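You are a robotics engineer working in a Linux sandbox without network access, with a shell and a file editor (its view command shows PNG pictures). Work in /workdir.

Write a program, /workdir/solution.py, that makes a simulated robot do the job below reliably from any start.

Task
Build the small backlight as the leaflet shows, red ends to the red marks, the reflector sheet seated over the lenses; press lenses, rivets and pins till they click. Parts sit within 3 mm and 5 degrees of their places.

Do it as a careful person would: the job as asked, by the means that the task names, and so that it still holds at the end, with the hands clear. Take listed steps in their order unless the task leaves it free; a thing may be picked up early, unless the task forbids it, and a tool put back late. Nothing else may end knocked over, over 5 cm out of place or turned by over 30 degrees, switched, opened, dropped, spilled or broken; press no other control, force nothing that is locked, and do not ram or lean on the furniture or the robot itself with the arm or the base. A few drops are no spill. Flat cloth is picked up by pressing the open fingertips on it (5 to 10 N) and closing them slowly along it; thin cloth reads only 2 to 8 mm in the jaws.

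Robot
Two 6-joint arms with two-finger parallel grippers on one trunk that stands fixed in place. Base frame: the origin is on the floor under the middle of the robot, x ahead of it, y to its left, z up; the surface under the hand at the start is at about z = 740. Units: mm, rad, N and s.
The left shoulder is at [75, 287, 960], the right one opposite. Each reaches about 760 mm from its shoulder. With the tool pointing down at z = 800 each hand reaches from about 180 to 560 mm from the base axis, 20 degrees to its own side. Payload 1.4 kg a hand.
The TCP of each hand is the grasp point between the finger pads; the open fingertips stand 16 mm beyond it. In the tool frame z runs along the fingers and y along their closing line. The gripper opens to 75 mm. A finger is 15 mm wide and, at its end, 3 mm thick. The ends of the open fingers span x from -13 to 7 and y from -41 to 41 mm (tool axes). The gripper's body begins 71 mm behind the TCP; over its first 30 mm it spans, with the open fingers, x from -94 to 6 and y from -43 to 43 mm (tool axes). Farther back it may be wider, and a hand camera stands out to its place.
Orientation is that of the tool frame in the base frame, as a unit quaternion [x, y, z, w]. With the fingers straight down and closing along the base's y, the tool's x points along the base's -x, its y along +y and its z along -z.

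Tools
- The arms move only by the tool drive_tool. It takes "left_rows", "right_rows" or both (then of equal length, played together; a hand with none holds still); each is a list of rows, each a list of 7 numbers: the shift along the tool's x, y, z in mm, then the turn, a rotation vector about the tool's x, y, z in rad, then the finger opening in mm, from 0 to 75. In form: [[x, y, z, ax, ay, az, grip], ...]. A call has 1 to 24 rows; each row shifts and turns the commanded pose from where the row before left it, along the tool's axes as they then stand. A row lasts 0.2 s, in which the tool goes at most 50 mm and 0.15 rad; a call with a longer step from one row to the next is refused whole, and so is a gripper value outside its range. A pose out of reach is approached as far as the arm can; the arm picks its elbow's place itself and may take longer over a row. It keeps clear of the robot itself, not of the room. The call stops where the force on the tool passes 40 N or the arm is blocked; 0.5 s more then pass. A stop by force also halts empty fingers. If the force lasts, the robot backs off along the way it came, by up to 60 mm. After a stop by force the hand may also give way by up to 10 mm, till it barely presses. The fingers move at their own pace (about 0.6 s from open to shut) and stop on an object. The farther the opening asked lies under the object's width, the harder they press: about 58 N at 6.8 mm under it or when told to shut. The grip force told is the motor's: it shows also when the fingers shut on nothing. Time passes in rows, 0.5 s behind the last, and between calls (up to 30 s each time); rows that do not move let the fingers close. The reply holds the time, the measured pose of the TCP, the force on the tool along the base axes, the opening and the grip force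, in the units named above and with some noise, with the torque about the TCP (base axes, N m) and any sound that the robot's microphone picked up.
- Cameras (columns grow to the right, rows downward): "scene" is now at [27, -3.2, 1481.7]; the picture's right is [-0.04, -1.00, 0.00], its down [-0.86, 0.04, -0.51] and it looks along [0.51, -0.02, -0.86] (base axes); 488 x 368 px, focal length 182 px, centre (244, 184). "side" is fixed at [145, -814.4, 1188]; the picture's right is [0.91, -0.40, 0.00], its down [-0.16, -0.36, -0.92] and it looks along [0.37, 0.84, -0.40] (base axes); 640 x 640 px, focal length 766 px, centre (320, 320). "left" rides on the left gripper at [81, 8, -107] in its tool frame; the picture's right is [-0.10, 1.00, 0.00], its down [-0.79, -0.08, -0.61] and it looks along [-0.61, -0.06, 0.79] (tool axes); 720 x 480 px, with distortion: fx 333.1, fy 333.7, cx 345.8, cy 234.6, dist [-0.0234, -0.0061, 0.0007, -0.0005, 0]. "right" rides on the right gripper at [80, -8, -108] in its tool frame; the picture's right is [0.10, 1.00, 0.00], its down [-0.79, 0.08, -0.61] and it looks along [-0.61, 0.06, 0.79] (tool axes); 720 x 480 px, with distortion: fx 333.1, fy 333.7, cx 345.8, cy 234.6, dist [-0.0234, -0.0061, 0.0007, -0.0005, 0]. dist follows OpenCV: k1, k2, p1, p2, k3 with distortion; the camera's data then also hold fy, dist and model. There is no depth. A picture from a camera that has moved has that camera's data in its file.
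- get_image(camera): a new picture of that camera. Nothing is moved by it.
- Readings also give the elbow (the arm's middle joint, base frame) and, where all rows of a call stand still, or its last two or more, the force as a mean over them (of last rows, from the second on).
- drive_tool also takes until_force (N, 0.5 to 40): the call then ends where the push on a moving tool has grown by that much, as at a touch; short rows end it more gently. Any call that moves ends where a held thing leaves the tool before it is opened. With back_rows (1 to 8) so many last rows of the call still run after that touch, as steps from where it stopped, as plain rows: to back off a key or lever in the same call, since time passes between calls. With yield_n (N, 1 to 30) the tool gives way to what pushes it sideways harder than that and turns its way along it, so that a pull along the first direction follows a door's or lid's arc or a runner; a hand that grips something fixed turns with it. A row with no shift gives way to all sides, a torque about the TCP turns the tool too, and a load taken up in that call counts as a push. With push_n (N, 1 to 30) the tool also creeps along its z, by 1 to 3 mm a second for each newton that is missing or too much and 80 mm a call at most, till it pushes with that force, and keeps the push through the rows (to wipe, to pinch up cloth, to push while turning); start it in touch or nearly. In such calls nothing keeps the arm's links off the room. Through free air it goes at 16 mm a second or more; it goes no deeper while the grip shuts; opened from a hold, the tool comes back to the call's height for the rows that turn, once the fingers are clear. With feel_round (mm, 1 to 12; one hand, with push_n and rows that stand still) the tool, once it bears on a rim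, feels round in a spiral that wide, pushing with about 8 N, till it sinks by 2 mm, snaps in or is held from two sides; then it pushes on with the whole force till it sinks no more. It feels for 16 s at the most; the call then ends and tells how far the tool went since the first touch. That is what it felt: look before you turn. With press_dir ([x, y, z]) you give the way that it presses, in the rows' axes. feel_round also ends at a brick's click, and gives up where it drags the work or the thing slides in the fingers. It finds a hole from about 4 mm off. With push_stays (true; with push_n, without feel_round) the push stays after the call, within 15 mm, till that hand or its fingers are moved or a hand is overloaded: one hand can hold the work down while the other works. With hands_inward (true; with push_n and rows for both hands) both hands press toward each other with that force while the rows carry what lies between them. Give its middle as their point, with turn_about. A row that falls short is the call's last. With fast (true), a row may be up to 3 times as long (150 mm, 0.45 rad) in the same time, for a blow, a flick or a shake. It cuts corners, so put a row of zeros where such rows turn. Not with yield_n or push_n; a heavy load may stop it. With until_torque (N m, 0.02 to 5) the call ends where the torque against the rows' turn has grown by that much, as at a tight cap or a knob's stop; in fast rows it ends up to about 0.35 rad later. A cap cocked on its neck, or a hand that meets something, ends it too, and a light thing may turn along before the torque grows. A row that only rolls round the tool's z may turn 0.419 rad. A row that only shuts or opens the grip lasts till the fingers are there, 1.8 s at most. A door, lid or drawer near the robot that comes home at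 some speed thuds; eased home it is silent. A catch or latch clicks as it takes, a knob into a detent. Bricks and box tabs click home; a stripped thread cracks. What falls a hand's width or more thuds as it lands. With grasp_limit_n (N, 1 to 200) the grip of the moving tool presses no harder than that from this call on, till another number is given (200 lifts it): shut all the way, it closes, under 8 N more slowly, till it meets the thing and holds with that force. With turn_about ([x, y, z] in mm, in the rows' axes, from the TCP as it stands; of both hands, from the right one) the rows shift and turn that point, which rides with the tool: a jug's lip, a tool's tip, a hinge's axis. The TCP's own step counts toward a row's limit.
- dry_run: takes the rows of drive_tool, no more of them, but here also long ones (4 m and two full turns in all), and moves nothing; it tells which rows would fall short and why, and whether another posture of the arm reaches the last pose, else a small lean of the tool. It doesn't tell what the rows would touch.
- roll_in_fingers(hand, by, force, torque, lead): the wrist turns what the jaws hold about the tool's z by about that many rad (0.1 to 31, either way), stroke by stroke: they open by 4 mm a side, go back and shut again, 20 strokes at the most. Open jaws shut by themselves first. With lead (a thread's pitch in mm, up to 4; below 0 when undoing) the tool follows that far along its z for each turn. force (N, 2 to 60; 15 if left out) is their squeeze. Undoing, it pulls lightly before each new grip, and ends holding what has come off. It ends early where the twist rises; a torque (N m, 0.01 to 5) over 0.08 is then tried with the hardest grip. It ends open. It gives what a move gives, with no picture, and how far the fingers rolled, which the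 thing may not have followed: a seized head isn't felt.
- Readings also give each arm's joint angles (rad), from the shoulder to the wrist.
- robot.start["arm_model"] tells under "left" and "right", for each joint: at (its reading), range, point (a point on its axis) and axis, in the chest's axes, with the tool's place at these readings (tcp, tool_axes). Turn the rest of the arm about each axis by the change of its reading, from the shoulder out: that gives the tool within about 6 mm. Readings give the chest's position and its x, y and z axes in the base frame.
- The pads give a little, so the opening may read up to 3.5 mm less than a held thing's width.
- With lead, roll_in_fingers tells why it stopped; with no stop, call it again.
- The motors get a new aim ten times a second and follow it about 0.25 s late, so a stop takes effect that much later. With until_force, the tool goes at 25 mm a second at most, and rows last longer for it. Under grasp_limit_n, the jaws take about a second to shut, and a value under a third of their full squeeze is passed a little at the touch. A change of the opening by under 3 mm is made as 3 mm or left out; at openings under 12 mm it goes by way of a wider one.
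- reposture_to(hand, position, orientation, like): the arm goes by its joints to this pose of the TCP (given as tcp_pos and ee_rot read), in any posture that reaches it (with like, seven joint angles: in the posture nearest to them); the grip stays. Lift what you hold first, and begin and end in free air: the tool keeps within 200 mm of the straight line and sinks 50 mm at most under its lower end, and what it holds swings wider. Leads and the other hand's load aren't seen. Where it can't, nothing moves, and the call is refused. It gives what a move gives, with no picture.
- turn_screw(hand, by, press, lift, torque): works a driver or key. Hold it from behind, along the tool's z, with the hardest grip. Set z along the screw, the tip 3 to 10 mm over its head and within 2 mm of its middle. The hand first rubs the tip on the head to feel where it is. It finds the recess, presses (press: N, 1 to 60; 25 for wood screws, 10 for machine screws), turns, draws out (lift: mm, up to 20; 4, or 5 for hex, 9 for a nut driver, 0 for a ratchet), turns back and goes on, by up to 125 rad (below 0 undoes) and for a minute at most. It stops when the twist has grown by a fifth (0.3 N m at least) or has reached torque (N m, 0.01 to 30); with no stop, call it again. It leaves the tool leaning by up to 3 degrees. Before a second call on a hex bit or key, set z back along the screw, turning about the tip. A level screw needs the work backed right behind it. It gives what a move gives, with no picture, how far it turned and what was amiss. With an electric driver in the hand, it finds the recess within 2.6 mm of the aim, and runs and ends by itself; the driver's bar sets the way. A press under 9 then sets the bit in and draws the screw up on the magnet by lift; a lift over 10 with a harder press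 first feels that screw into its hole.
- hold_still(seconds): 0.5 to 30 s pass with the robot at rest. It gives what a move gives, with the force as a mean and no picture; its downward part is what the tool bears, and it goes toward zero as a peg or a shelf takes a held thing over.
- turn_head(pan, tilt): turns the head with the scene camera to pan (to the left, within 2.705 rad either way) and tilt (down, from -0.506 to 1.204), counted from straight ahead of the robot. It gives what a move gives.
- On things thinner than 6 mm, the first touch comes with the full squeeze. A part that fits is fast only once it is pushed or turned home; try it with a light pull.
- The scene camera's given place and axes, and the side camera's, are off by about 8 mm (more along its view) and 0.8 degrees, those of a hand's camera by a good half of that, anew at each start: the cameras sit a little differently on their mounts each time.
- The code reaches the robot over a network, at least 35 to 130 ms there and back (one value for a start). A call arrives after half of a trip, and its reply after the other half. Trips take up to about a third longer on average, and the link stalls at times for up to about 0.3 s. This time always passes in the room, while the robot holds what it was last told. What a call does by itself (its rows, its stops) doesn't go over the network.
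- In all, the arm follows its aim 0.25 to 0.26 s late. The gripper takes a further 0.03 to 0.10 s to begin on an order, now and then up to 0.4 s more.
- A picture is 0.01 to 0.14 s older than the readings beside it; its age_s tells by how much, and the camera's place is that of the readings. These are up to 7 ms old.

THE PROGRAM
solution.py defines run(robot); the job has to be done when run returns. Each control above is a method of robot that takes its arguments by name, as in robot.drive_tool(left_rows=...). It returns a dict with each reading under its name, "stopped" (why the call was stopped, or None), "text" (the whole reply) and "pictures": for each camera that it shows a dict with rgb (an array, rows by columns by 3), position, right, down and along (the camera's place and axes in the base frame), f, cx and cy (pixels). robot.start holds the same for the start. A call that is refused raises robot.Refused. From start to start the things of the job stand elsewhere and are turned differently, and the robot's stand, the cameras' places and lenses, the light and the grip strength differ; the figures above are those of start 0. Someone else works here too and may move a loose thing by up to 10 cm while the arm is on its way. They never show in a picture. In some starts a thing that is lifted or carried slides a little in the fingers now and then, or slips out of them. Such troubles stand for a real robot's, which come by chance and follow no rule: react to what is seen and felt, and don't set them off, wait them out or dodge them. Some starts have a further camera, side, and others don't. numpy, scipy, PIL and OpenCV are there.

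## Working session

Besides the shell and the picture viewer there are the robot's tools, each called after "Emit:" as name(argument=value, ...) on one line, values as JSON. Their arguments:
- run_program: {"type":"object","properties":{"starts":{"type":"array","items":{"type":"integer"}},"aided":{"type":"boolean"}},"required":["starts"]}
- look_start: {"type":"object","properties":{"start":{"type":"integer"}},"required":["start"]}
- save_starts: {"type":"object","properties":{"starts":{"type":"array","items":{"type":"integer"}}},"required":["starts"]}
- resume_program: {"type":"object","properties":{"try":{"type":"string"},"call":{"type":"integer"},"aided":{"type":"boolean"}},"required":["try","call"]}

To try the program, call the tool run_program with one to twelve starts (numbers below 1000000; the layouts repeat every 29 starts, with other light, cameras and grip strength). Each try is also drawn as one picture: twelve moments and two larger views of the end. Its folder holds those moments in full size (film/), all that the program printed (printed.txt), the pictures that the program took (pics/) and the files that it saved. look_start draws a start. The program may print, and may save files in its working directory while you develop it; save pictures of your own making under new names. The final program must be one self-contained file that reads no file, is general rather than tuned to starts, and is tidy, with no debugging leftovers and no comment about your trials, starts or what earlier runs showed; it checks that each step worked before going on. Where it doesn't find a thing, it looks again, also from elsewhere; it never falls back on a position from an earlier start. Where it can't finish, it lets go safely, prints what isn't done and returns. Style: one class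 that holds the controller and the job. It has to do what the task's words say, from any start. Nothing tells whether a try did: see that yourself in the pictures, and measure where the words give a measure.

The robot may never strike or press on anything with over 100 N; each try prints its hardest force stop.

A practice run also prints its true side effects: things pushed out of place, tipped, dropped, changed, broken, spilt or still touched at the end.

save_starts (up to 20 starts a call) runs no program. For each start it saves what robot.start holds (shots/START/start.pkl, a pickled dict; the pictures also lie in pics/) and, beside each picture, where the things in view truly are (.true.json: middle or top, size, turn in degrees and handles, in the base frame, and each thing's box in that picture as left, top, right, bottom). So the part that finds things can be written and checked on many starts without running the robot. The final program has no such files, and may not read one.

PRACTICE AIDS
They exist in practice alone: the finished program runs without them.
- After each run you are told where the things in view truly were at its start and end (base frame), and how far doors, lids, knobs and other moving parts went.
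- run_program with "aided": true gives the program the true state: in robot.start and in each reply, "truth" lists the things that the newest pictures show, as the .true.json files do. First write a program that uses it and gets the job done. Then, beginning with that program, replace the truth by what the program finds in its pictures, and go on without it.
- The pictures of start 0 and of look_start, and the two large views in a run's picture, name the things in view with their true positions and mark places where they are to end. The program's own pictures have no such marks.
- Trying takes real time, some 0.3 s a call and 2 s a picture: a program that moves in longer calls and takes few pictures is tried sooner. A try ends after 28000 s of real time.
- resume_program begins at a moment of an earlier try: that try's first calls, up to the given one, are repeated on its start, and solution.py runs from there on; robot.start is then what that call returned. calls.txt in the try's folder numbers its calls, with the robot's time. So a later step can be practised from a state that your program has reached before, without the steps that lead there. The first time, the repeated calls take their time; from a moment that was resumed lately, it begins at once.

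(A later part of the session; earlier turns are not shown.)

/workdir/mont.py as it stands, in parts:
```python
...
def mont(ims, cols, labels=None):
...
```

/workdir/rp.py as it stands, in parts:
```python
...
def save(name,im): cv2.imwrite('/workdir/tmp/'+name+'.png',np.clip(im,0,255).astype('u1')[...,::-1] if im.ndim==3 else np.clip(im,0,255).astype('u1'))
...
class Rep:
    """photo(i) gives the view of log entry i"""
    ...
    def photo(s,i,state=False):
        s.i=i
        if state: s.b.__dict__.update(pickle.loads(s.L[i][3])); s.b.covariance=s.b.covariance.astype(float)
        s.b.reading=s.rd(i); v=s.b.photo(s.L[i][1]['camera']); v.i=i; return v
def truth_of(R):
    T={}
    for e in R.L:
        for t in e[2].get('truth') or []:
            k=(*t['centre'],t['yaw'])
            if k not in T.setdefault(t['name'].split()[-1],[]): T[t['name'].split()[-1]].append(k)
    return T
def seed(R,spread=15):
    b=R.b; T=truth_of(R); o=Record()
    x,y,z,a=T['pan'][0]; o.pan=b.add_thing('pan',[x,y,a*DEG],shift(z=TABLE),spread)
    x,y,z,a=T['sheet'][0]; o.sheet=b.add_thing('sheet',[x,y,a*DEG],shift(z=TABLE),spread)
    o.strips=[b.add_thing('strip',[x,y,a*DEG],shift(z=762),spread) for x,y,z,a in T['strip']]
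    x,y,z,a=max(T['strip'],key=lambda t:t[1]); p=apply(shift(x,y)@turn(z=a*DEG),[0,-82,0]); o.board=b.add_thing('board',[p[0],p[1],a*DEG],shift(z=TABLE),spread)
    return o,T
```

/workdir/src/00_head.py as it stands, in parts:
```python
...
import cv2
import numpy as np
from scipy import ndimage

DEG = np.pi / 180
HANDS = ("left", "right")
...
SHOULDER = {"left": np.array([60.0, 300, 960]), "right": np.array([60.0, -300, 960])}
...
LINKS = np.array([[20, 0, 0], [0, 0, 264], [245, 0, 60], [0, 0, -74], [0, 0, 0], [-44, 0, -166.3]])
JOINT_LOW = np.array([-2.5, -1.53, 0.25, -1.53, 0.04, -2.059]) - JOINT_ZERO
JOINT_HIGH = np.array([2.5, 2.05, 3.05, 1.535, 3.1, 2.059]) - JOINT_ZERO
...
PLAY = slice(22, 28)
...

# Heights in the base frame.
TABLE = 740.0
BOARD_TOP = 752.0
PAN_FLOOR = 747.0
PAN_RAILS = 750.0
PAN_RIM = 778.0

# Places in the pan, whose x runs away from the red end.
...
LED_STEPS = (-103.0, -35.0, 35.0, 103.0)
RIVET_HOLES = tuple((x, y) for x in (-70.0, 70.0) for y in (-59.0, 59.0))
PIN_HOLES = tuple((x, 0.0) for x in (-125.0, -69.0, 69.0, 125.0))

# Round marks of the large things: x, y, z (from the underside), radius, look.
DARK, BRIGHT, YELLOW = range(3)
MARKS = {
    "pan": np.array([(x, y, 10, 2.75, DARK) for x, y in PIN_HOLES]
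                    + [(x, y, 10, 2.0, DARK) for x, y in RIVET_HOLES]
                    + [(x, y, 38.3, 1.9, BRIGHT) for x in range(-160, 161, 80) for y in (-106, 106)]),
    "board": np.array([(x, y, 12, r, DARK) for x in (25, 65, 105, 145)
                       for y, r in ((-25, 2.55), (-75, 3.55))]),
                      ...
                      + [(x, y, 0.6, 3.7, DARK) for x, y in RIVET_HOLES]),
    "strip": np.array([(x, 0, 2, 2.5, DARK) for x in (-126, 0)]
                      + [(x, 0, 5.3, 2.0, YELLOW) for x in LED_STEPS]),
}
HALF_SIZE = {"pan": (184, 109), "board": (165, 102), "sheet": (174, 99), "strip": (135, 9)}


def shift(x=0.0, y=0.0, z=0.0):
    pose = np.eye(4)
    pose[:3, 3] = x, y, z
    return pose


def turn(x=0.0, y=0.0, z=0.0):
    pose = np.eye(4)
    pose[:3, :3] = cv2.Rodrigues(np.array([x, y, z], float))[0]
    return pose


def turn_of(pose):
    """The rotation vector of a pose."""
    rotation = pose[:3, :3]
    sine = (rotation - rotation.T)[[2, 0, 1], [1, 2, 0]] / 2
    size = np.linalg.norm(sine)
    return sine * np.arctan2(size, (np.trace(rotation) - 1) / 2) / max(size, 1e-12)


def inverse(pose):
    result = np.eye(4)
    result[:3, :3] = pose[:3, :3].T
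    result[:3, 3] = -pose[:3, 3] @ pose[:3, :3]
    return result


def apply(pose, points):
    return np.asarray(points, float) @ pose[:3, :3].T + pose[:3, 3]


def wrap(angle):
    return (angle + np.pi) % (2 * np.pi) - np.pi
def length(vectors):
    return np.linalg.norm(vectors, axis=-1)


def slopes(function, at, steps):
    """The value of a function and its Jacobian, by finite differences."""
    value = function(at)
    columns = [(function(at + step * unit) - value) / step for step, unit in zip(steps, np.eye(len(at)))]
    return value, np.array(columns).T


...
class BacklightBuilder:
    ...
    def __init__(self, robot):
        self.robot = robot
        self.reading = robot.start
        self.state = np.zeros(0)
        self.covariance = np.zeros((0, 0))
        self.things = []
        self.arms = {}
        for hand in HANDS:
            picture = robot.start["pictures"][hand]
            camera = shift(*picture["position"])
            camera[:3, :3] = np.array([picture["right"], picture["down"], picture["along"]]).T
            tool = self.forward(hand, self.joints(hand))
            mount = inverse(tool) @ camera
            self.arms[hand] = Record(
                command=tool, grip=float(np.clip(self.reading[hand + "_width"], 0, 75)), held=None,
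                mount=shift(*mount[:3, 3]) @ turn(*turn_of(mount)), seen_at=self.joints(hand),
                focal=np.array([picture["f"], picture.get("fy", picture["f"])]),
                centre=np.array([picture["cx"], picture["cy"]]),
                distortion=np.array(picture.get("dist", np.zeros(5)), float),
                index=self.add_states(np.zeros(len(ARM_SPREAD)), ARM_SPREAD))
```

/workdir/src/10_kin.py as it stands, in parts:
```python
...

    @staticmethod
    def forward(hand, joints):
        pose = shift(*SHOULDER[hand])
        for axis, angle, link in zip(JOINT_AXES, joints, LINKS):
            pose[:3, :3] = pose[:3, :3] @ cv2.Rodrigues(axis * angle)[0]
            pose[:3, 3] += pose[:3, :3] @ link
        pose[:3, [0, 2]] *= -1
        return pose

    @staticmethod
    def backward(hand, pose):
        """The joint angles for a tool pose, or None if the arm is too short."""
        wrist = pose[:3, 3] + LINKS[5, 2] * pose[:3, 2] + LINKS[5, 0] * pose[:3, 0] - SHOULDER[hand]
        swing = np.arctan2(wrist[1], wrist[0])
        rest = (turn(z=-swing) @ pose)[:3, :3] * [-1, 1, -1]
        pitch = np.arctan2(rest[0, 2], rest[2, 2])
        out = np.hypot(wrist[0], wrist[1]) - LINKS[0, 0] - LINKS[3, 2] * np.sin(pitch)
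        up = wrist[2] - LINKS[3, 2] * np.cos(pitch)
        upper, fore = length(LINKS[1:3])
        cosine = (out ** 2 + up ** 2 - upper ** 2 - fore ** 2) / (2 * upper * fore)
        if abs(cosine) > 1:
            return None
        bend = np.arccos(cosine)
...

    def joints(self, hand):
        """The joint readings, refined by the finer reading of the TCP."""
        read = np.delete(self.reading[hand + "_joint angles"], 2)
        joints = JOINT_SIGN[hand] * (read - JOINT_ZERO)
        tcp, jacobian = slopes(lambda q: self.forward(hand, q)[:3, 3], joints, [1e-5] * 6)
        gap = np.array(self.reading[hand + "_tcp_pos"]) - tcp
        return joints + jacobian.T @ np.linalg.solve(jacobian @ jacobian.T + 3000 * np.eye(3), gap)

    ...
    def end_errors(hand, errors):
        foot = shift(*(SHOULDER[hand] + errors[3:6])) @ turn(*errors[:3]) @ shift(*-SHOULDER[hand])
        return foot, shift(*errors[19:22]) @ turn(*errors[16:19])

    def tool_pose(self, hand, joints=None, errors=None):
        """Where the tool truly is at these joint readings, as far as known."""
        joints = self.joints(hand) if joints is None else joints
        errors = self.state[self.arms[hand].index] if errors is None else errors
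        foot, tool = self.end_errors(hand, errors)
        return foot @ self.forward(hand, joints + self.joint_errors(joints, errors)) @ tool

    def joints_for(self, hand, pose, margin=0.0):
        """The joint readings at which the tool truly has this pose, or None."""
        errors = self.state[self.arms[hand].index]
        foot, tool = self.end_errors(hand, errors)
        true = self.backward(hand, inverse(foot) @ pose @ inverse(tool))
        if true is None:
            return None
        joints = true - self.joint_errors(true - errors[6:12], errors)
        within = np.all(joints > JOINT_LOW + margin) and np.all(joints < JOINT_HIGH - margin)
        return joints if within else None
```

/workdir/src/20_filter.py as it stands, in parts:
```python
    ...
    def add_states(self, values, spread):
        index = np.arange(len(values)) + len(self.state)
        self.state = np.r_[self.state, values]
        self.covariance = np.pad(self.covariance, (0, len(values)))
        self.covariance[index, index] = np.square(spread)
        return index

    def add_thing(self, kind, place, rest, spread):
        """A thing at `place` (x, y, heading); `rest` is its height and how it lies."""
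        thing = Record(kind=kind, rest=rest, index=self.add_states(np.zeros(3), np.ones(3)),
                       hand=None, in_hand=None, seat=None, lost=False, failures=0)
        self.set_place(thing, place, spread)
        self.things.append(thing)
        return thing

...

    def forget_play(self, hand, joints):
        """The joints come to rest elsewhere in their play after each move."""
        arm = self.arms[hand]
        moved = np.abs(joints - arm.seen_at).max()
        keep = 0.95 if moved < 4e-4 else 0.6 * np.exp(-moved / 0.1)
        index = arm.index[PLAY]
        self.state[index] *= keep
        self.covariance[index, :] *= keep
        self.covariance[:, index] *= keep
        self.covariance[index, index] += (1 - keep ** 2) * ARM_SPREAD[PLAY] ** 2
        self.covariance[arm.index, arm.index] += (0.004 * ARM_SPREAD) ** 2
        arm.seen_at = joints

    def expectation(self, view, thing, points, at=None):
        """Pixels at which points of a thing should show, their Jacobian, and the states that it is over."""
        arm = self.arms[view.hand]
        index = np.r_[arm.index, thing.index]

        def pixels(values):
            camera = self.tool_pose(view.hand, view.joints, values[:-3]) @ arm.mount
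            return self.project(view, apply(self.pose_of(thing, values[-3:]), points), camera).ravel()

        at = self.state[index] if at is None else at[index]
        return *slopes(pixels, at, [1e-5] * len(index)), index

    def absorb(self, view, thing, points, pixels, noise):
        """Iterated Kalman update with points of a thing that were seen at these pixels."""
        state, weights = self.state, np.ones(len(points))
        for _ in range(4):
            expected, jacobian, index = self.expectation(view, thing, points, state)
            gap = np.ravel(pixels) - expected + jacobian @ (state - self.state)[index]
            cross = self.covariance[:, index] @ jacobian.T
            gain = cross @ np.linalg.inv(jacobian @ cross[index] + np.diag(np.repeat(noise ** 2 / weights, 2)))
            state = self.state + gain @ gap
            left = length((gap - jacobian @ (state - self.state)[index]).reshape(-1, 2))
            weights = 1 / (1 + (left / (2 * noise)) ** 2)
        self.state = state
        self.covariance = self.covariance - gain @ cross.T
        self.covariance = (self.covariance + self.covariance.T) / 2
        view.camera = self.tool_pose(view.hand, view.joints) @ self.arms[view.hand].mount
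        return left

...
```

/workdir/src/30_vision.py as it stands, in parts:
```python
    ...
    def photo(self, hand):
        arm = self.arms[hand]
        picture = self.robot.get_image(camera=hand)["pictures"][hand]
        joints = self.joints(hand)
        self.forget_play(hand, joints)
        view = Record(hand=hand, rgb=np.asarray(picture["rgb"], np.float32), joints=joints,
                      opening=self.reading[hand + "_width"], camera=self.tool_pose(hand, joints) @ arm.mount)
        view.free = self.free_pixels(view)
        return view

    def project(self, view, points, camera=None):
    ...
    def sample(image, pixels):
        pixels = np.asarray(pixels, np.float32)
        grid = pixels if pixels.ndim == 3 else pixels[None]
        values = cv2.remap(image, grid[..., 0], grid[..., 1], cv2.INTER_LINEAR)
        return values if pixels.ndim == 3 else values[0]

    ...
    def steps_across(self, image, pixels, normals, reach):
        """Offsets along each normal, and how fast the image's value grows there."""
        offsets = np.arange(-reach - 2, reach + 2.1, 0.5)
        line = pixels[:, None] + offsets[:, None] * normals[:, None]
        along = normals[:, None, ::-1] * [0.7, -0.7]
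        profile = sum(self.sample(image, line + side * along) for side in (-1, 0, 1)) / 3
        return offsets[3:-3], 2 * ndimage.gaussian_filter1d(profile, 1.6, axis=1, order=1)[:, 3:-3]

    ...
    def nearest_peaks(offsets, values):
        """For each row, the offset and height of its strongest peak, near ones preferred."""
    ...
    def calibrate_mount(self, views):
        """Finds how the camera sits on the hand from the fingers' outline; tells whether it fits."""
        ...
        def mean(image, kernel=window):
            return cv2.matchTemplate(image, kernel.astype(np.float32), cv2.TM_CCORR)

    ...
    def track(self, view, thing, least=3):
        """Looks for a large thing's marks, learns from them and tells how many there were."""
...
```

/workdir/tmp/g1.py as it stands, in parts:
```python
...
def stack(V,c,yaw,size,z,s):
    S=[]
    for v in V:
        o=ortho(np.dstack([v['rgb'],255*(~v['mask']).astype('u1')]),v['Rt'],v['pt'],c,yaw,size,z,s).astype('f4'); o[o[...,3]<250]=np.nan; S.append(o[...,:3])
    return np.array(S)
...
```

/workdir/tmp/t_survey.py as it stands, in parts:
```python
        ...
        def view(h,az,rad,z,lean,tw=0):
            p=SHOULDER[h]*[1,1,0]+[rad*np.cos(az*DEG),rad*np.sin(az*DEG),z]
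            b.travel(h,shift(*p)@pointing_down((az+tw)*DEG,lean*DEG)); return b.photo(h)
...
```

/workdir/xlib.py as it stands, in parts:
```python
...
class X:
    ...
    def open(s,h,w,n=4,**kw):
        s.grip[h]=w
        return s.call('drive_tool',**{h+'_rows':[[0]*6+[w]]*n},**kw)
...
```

View /workdir/tmp/m.png

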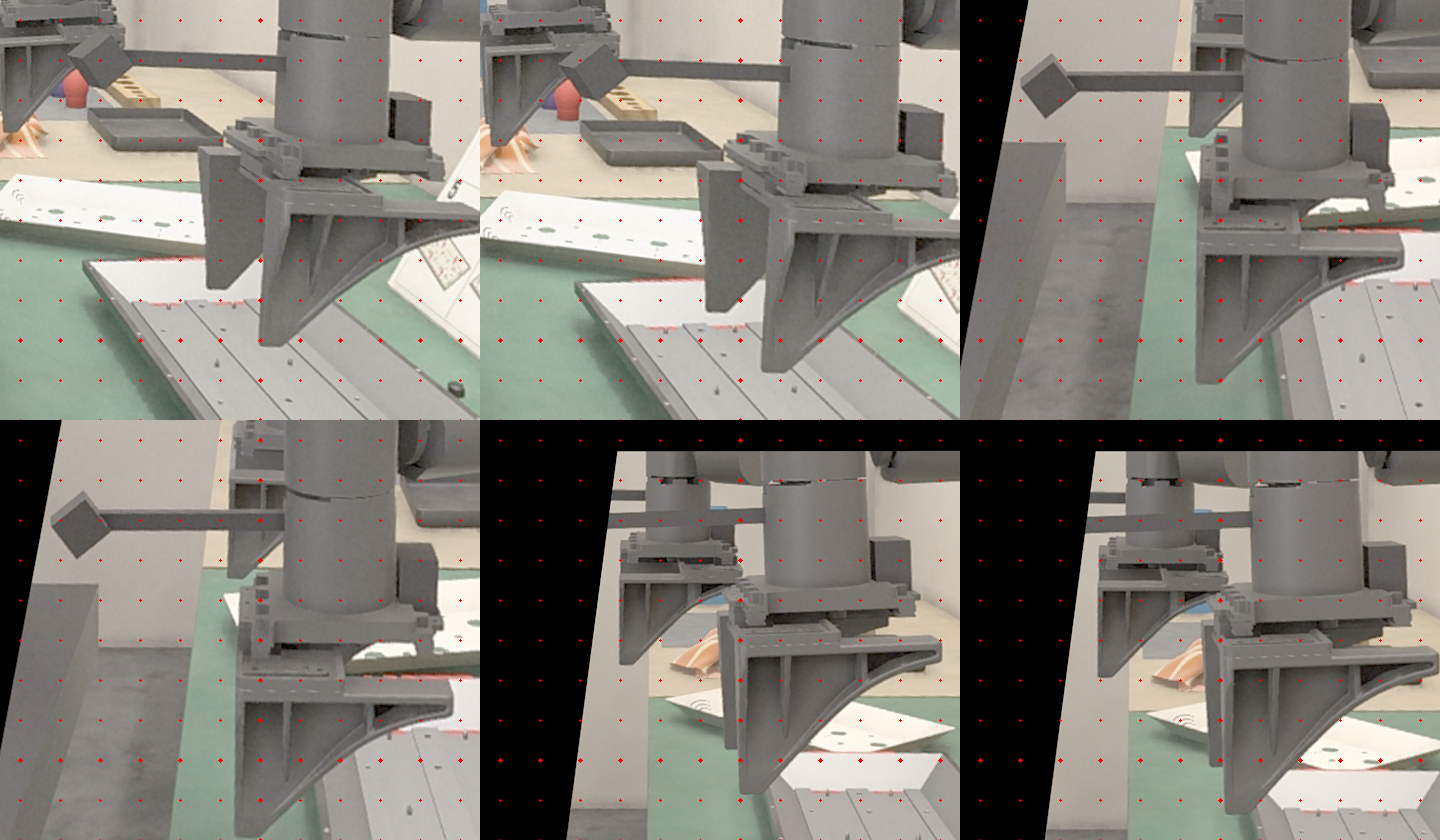

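```bash
cd /workdir && python3 - <<'EOF'
import re
s=open('src/00_head.py').read()
s=s.replace('''    "strip": np.array([(x, 0, 2, 2.5, DARK) for x in (-126, 0)]
                      + [(x, 0, 5.3, 2.0, YELLOW) for x in LED_STEPS]),''','''    "strip": np.array([(x, 0, 2.9, 2.5, DARK) for x in (-126, 0)]
                      + [(x, 0, 5.3, 1.8, YELLOW) for x in LED_STEPS]),''')
s=s.replace('''"strip": (135, 9)}
''','''"strip": (135, 9)}

# Profiles of the round parts: radius and height of each ring, from below.
PROFILES = {
    "lens": np.array([(9.5, 0), (9.3, 6), (8.3, 7.5), (6, 9)]),
    "rivet": np.array([(0.7, 0), (2, 3), (2, 9), (7, 9), (7, 16.5), (5.5, 18)]),
    "pin": np.array([(1.2, 0), (2.8, 3.5), (2.8, 9), (7, 9), (7, 18), (3.2, 18), (0.7, 34)]),
}

# How parts are handled: their width in the jaws, the opening to go round them
# and to let go, the squeeze, and the height of the fingers' lowest corner on them.
HANDLING = {
    "strip": Record(width=18, around=34, loose=23, squeeze=30, low=-2.0),
    "lens": Record(width=19, around=32, loose=27, squeeze=50, low=1.0),
    "sheet": Record(width=0.6, around=14, loose=6, squeeze=25, low=0.0),
    "rivet": Record(width=14, around=28, loose=24, squeeze=50, low=10.2),
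    "pin": Record(width=14, around=28, loose=24, squeeze=50, low=10.2),
}

# The map of how high things stand: its corner, its cell and its number of cells.
MAP_CORNER = np.array([-300.0, -900.0])
MAP_CELL = 2.0
MAP_SHAPE = (700, 1000)
''')
s=s.replace('''PIN_HOLES = tuple((x, 0.0) for x in (-125.0, -69.0, 69.0, 125.0))
''','''PIN_HOLES = tuple((x, 0.0) for x in (-125.0, -69.0, 69.0, 125.0))

# Places on the wooden board that holds the strips and the lenses.
STRIP_RESTS = ((0.0, 82.0, 22.0), (0.0, 32.0, 22.0))
LENS_POSTS = tuple((x, y, 21.0) for x in (-145.0, -103.0, -61.0, -19.0) for y in (-25.0, -75.0))
''')
s=s.replace('''# Heights in the base frame.
TABLE = 740.0
BOARD_TOP = 752.0
PAN_FLOOR = 747.0
PAN_RAILS = 750.0
PAN_RIM = 778.0
''','''# Heights: the table's in the base frame, the others above the table.
TABLE = 740.0
BOARD_TOP = 12.0
PAN_FLOOR = 7.0
PAN_RAILS = 10.0
PAN_RIM = 39.0
CRUISE = 50.0
''')
s=s.replace('''def inverse(pose):
    result = np.eye(4)
    result[:3, :3] = pose[:3, :3].T
    result[:3, 3] = -pose[:3, 3] @ pose[:3, :3]
    return result


''','')
s=s.replace("import numpy as np\n","import numpy as np\nfrom numpy.linalg import inv as inverse\n")
s=s.replace('''def apply(pose, points):
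    return np.asarray(points, float) @ pose[:3, :3].T + pose[:3, 3]
''','''def apply(pose, points):
    """Points in the axes of a pose (or of each of a stack of poses), in the outer axes."""
    origin = pose[:3, 3] if pose.ndim == 2 else pose[..., None, :3, 3]
    return np.asarray(points, float) @ np.swapaxes(pose[..., :3, :3], -1, -2) + origin
''')
s=s.replace("        self.things = []\n","        self.things = []\n        self.fixtures = np.full(MAP_SHAPE, TABLE, np.float32)\n        self.fixtures[:int((175 - MAP_CORNER[0]) / MAP_CELL)] = 900\n")
open('src/00_head.py','w').write(s)

s=open('src/10_kin.py').read()
a=s.index("    @staticmethod\n    def backward"); b=s.index("    def joints(self")
s=s[:a]+'''    @staticmethod
    def backward(hand, poses):
        """The joint angles for one or many tool poses; NaN where the arm is too short."""
        across, closing, along, tcp = np.moveaxis(poses[..., :3, :], -1, 0)
        x, y, z = np.moveaxis(tcp + LINKS[5, 2] * along + LINKS[5, 0] * across - SHOULDER[hand], -1, 0)
        swing = np.arctan2(y, x)

        def aside(axis):
            return axis[..., 1] * np.cos(swing) - axis[..., 0] * np.sin(swing)

        pitch = np.arctan2(-along[..., 0] * np.cos(swing) - along[..., 1] * np.sin(swing), -along[..., 2])
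        out = np.hypot(x, y) - LINKS[0, 0] - LINKS[3, 2] * np.sin(pitch)
        up = z - LINKS[3, 2] * np.cos(pitch)
        upper, fore = length(LINKS[1:3])
        cosine = (out ** 2 + up ** 2 - upper ** 2 - fore ** 2) / (2 * upper * fore)
        bend = np.arccos(np.where(np.abs(cosine) <= 1, cosine, np.nan))
        shoulder = np.arctan2(out, up) - np.arctan2(fore * np.sin(bend), upper + fore * cosine)
        elbow = bend - np.arctan2(LINKS[2, 0], LINKS[2, 2])
        return np.stack([swing, shoulder, elbow, pitch - shoulder - elbow, np.arcsin(np.clip(-aside(along), -1, 1)),
                         np.arctan2(aside(across), aside(closing))], -1)

'''+s[b:]
a=s.index("    @staticmethod\n    def joint_errors"); b=s.index("    @staticmethod\n    def end_errors")
s=s[:a]+'''    @staticmethod
    def joint_errors(joints, errors):
        upper, fore, hand = np.moveaxis(np.cumsum(joints[..., 1:4], -1), -1, 0)
        sag = np.zeros(joints.shape)
        sag[..., 1:5] = np.stack([np.sin(upper), np.cos(fore), -np.sin(hand), -np.sin(joints[..., 4])], -1)
        return errors[6:12] + sag * np.pad(errors[12:16], 1) + errors[PLAY]

'''+s[b:]
a=s.index("    def joints_for")
s=s[:a]+'''    def joints_for(self, hand, poses):
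        """The joint readings at which the tool truly has these poses; NaN out of reach."""
        errors = self.state[self.arms[hand].index]
        foot, tool = self.end_errors(hand, errors)
        true = self.backward(hand, inverse(foot) @ poses @ inverse(tool))
        joints = true - self.joint_errors(true - errors[6:12], errors)
        return np.where(np.all((joints > JOINT_LOW) & (joints < JOINT_HIGH), -1, keepdims=True), joints, np.nan)

'''
open('src/10_kin.py','w').write(s)

s=open('src/20_filter.py').read()
a=s.index("    def add_thing"); b=s.index("    def forget_play")
s=s[:a]+'''    def add_thing(self, kind, pose, spread, parent=None):
        thing = Record(kind=kind, index=self.add_states(np.zeros(3), np.ones(3)), seat=None, held=False, failures=0)
        self.put(thing, pose, spread, parent)
        self.things.append(thing)
        return thing

    def put(self, thing, pose, spread, parent=None):
        """Notes that a thing has about this pose, in the axes of what it rests on.

        Its states are how far it is shifted and turned from there on the level.
        """
        thing.parent, thing.rest, thing.held = parent, pose, False
        self.state[thing.index] = 0
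        self.covariance[thing.index, :] = self.covariance[:, thing.index] = 0
        self.loosen(thing, spread)

    def loosen(self, thing, spread):
        lever = 150 if thing.kind in MARKS else 10
        self.covariance[thing.index, thing.index] += np.square([spread, spread, min(spread / lever, 0.3)])

    def pose_of(self, thing, state=None):
        if thing is None:
            return np.eye(4)
        x, y, heading = (self.state if state is None else state)[thing.index]
        pose = turn(z=heading) @ thing.rest
        pose[:3, 3] = thing.rest[:3, 3] + [x, y, 0]
        return self.pose_of(thing.parent, state) @ pose

    def states_of(self, thing):
        return [] if thing is None else [*thing.index, *self.states_of(thing.parent)]

    def all_of(self, *kinds):
        return [thing for thing in self.things if thing.kind in kinds]

'''+s[b:]
a=s.index("    def expectation"); b=s.index("    def absorb")
s=s[:a]+'''    def expectation(self, view, thing, points, at=None):
        """Pixels at which points of a thing should show, their Jacobian, and the states that it is over."""
        arm = self.arms[view.hand]
        index = np.r_[arm.index, self.states_of(thing)]
        state = (self.state if at is None else at).copy()

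        def pixels(values):
            state[index] = values
            camera = self.tool_pose(view.hand, view.joints, state[arm.index]) @ arm.mount
            return self.project(view, apply(self.pose_of(thing, state), points), camera).ravel()

        return *slopes(pixels, state[index], [1e-5] * len(index)), index

'''+s[b:]
open('src/20_filter.py','w').write(s)
EOF
cat > src/35_parts.py <<'EOF'
    # ------------------------------------------------- seeing the round parts

    def outline(self, view, kind, pose):
        """Points along a round part's outline in this view (in its axes), and its outward normals there."""
        angles = np.arange(28) * 2 * np.pi / 28
        rings = np.array([np.c_[r * np.cos(angles), r * np.sin(angles), z + 0 * angles] for r, z in PROFILES[kind]])
        pixels = self.project(view, apply(pose, rings))
        pieces = []
        for k in range(len(rings) - 1):
            solid, flat = np.vstack(rings[k:k + 2]), np.vstack(pixels[k:k + 2])
            hull = cv2.convexHull(flat.astype(np.float32), returnPoints=False)[:, 0]
            hull = np.r_[hull, hull[0]]
            sides = np.diff(flat[hull], axis=0)
            normals = sides[:, ::-1] * [1, -1] / np.maximum(length(sides), 1e-6)[:, None]
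            way = np.r_[0, np.cumsum(length(sides))]
            stops = np.arange(0.5, way[-1], max(1.0, np.ptp(pixels, axis=(0, 1)).sum() / 45))
            pieces.append(Record(points=np.array([np.interp(stops, way, c) for c in solid[hull].T]).T,
                                 normals=normals[np.searchsorted(way, stops) - 1],
                                 walls=normals, limits=(normals * flat[hull[:-1]]).sum(1)))
        points = np.vstack([piece.points for piece in pieces])
        flat = self.project(view, apply(pose, points))
        shown = np.all([(flat @ piece.walls.T - piece.limits).max(1) > -0.15 for piece in pieces], 0)
        shown &= ~np.any(np.tril((length(flat[:, None] - flat) < 0.7) & shown, -1), 1)
        return points[shown], np.vstack([piece.normals for piece in pieces])[shown]

    @staticmethod
    def edge_tensor(view):
        """For each pixel, how clear an edge it lies on, as a vector at twice the edge's angle."""
        if view.edges is None:
            shade = cv2.GaussianBlur(np.log(view.rgb + 25), (0, 0), 0.9)
            across, down = (cv2.Sobel(shade, -1, *order, scale=1 / 8) for order in ((1, 0), (0, 1)))
            tensor = np.dstack([(across * across - down * down).sum(2), 2 * (across * down).sum(2)])
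            size = length(tensor) + 1e-9
            view.edges = tensor * (view.free * np.tanh(np.sqrt(size) / 0.12) / size)[..., None]
        return view.edges

    def search_outline(self, view, kind, pose, reach):
        """The shift in the picture (up to `reach` pixels) at which the outline fits best, and how well (0 to 1)."""
        points, normals = self.outline(view, kind, pose)
        pixels = self.project(view, apply(pose, points))
        span = np.arange(-int(reach), int(reach) + 1)
        shifts = np.stack(np.meshgrid(span, span), -1).reshape(-1, 2)
        doubled = np.c_[normals[:, 0] ** 2 - normals[:, 1] ** 2, 2 * normals.prod(1)]
        moved = shifts[:, None] + pixels
        shown = np.maximum(self.sample(view.free, moved).sum(1), 0.7 * len(points))
        merit = (self.sample(self.edge_tensor(view), moved) * doubled).sum((1, 2)) / shown
        return shifts[merit.argmax()], merit.max()

    def fit_outline(self, view, kind, pose, reach):
        """The pose, moved across the line of sight, whose outline fits the picture, and the share that fits."""
        focal = self.arms[view.hand].focal[0]
        sideways = view.camera[:3, :2] * apply(inverse(view.camera), pose[:3, 3])[2] / focal
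        pose = shift(*sideways @ self.search_outline(view, kind, pose, reach)[0]) @ pose
        points, normals = self.outline(view, kind, pose)
        shade = np.sqrt(view.rgb + 4)
        for tolerance in (1.0, 0.5, 0.4):
            pixels = self.project(view, apply(pose, points))
            offsets, steps = self.steps_across(shade, pixels, normals, 2)
            gaps, strength = self.nearest_peaks(offsets, length(steps))
            shown = np.minimum(self.sample(view.free, pixels + normals), self.sample(view.free, pixels - normals)) > 0.9
            weights = shown * np.minimum(strength / 0.5, 1) ** 2 / (1 + (gaps / tolerance) ** 2)
            rows = np.c_[normals, np.ones(len(normals))]
            step = np.linalg.solve(rows.T * weights @ rows + np.diag([0.1, 0.1, 2]), rows.T * weights @ gaps)
            pose = shift(*sideways @ step[:2]) @ pose
        fitting = shown & (strength > 0.15) & (np.abs(gaps - rows @ step) < 0.7)
        self.last_fit = Record(pixels=pixels, normals=normals, gaps=gaps, fitting=fitting, shown=shown, step=step)
        return pose, fitting.sum() / max(shown.sum(), 0.4 * len(shown))

    def track_round(self, view, thing):
        """Looks for a round part where it is expected and learns from it; tells whether it is there."""
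        middle = [[0, 0, PROFILES[thing.kind][-1, 1] / 2]]
        _, jacobian, index = self.expectation(view, thing, middle)
        spread = np.sqrt(np.diag(jacobian @ self.covariance[np.ix_(index, index)] @ jacobian.T).max())
        pose, share = self.fit_outline(view, thing.kind, self.pose_of(thing), np.clip(4 * spread, 5, 30))
        if share < 0.6:
            return False
        self.absorb(view, thing, middle, self.project(view, apply(pose, middle)), np.array([0.3]))
        return True

EOF
sed -i 's/opening=self.reading\[hand + "_width"\], camera=self.tool_pose(hand, joints) @ arm.mount)/edges=None, opening=self.reading[hand + "_width"],\n                      camera=self.tool_pose(hand, joints) @ arm.mount)/' src/30_vision.py
cat > tmp/s8.py <<'EOF'
import sys,time; sys.path.insert(0,'/workdir')
from rp import *
def show(b,v,half=30,s=5):
    f=b.last_fit; c=f.pixels.mean(0).round().astype(int)
    M=np.array([[s,0,-(c[0]-half)*s],[0,s,-(c[1]-half)*s]],'f4'); im=cv2.warpAffine(v.rgb,M,(2*half*s,)*2,flags=cv2.INTER_CUBIC).clip(0,255).astype('u1')
    for p,ok,sh in zip(f.pixels+f.step[:2],f.fitting,f.shown): cv2.circle(im,tuple(((p-c+half)*s).round().astype(int)),1,(0,255,255) if ok else (255,0,0) if sh else (0,0,255),-1)
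    return im
if __name__=='__main__':
    R0=Rep('004_start0'); b0=R0.b
    for h in HANDS: b0.calibrate_mount([R0.photo(i) for i in R0.pics if R0.L[i][1]['camera']==h][-5:])
    o,T=seed(R0)
    for i in R0.pics[::3]:
        v=R0.photo(i); [b0.track(v,t) for t in b0.things if t.kind in MARKS]
    R=Rep('005_start0'); b=R.b; b.__dict__.update({k:v for k,v in b0.__dict__.items() if k!='robot'})
    ims=[];lab=[]
    for i,k,p in [(i,'rivet',(342,-363,740)) for i in (17,19,21)]+[(i,'pin',(380,-345,740)) for i in (17,19,21)]+[(i,'lens',(394,-231,761)) for i in (17,19,21,23,25,27)]+[(17,'rivet',(380,-345,740)),(17,'pin',(342,-363,740)),(17,'pin',(300,-363,740))]:
        v=R.photo(i); t=time.time(); m=b.search_outline(v,k,shift(*p),15)[1]; P,sh=b.fit_outline(v,k,shift(*p),15); print(k,P[:3,3],round(m,2),round(sh,2),b.last_fit.step,len(b.last_fit.gaps),round(time.time()-t,3)); ims.append(show(b,v))
    save('m',mont(ims,5))
EOF
python3 - <<'EOF'
s=open('/workdir/rp.py').read()
s=s[:s.index('def seed')]+'''def seed(R,spread=15):
    b=R.b; T=truth_of(R); o=Record()
    x,y,z,a=T['pan'][0]; o.pan=b.add_thing('pan',shift(x,y,TABLE)@turn(z=a*DEG),spread)
    x,y,z,a=T['sheet'][0]; o.sheet=b.add_thing('sheet',shift(x,y,TABLE)@turn(z=a*DEG),spread)
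    x,y,z,a=max(T['strip'],key=lambda t:t[1]); o.board=b.add_thing('board',shift(x,y,TABLE)@turn(z=a*DEG)@shift(y=-82),spread)
    o.strips=[b.add_thing('strip',shift(*p),1,o.board) for p in STRIP_RESTS]
    return o,T
'''
open('/workdir/rp.py','w').write(s)
EOF
python3 tmp/s8.py
```

```text
rivet [ 342.18 -364.57  737.06] 0.88 1.0 [ 0.   -0.    0.01] 72 0.039
rivet [ 342.24 -364.36  737.61] 0.87 0.96 [-0.    0.01  0.01] 76 0.036
rivet [ 341.09 -363.51  737.03] 0.88 0.99 [0.   0.   0.15] 72 0.035
pin [ 379.67 -345.82  737.58] 0.67 0.9 [-0.02 -0.02  0.27] 77 0.037
pin [ 379.58 -345.59  737.86] 0.46 0.88 [ 0.01 -0.01  0.45] 92 0.037
pin [ 378.58 -344.74  737.56] 0.67 0.89 [-0.04  0.04  0.39] 88 0.035
lens [ 394.7  -232.02  760.32] 0.57 0.87 [-0.03 -0.06  0.19] 58 0.033
lens [ 405.41 -235.95  774.62] 0.38 0.52 [ 0.03  0.07 -0.37] 61 0.034
lens [ 393.77 -231.19  760.12] 0.75 0.89 [ 0.01 -0.02  0.09] 72 0.033
lens [ 394.01 -231.39  759.98] 0.77 0.96 [-0.02 -0.03  0.15] 74 0.032
lens [ 393.67 -231.21  760.29] 0.77 0.92 [ 0.03 -0.01  0.22] 74 0.032
lens [ 393.84 -231.17  760.48] 0.81 0.95 [ 0.01 -0.    0.16] 74 0.033
rivet [ 379.77 -345.8   737.83] 0.5 0.49 [-0.01 -0.11  0.35] 73 0.035
pin [ 342.07 -364.67  736.61] 0.63 0.48 [ 0.    0.03 -0.25] 75 0.038
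pin [ 298.42 -364.86  732.74] 0.01 0.0 [-0.05 -0.03 -0.  ] 87 0.038
```

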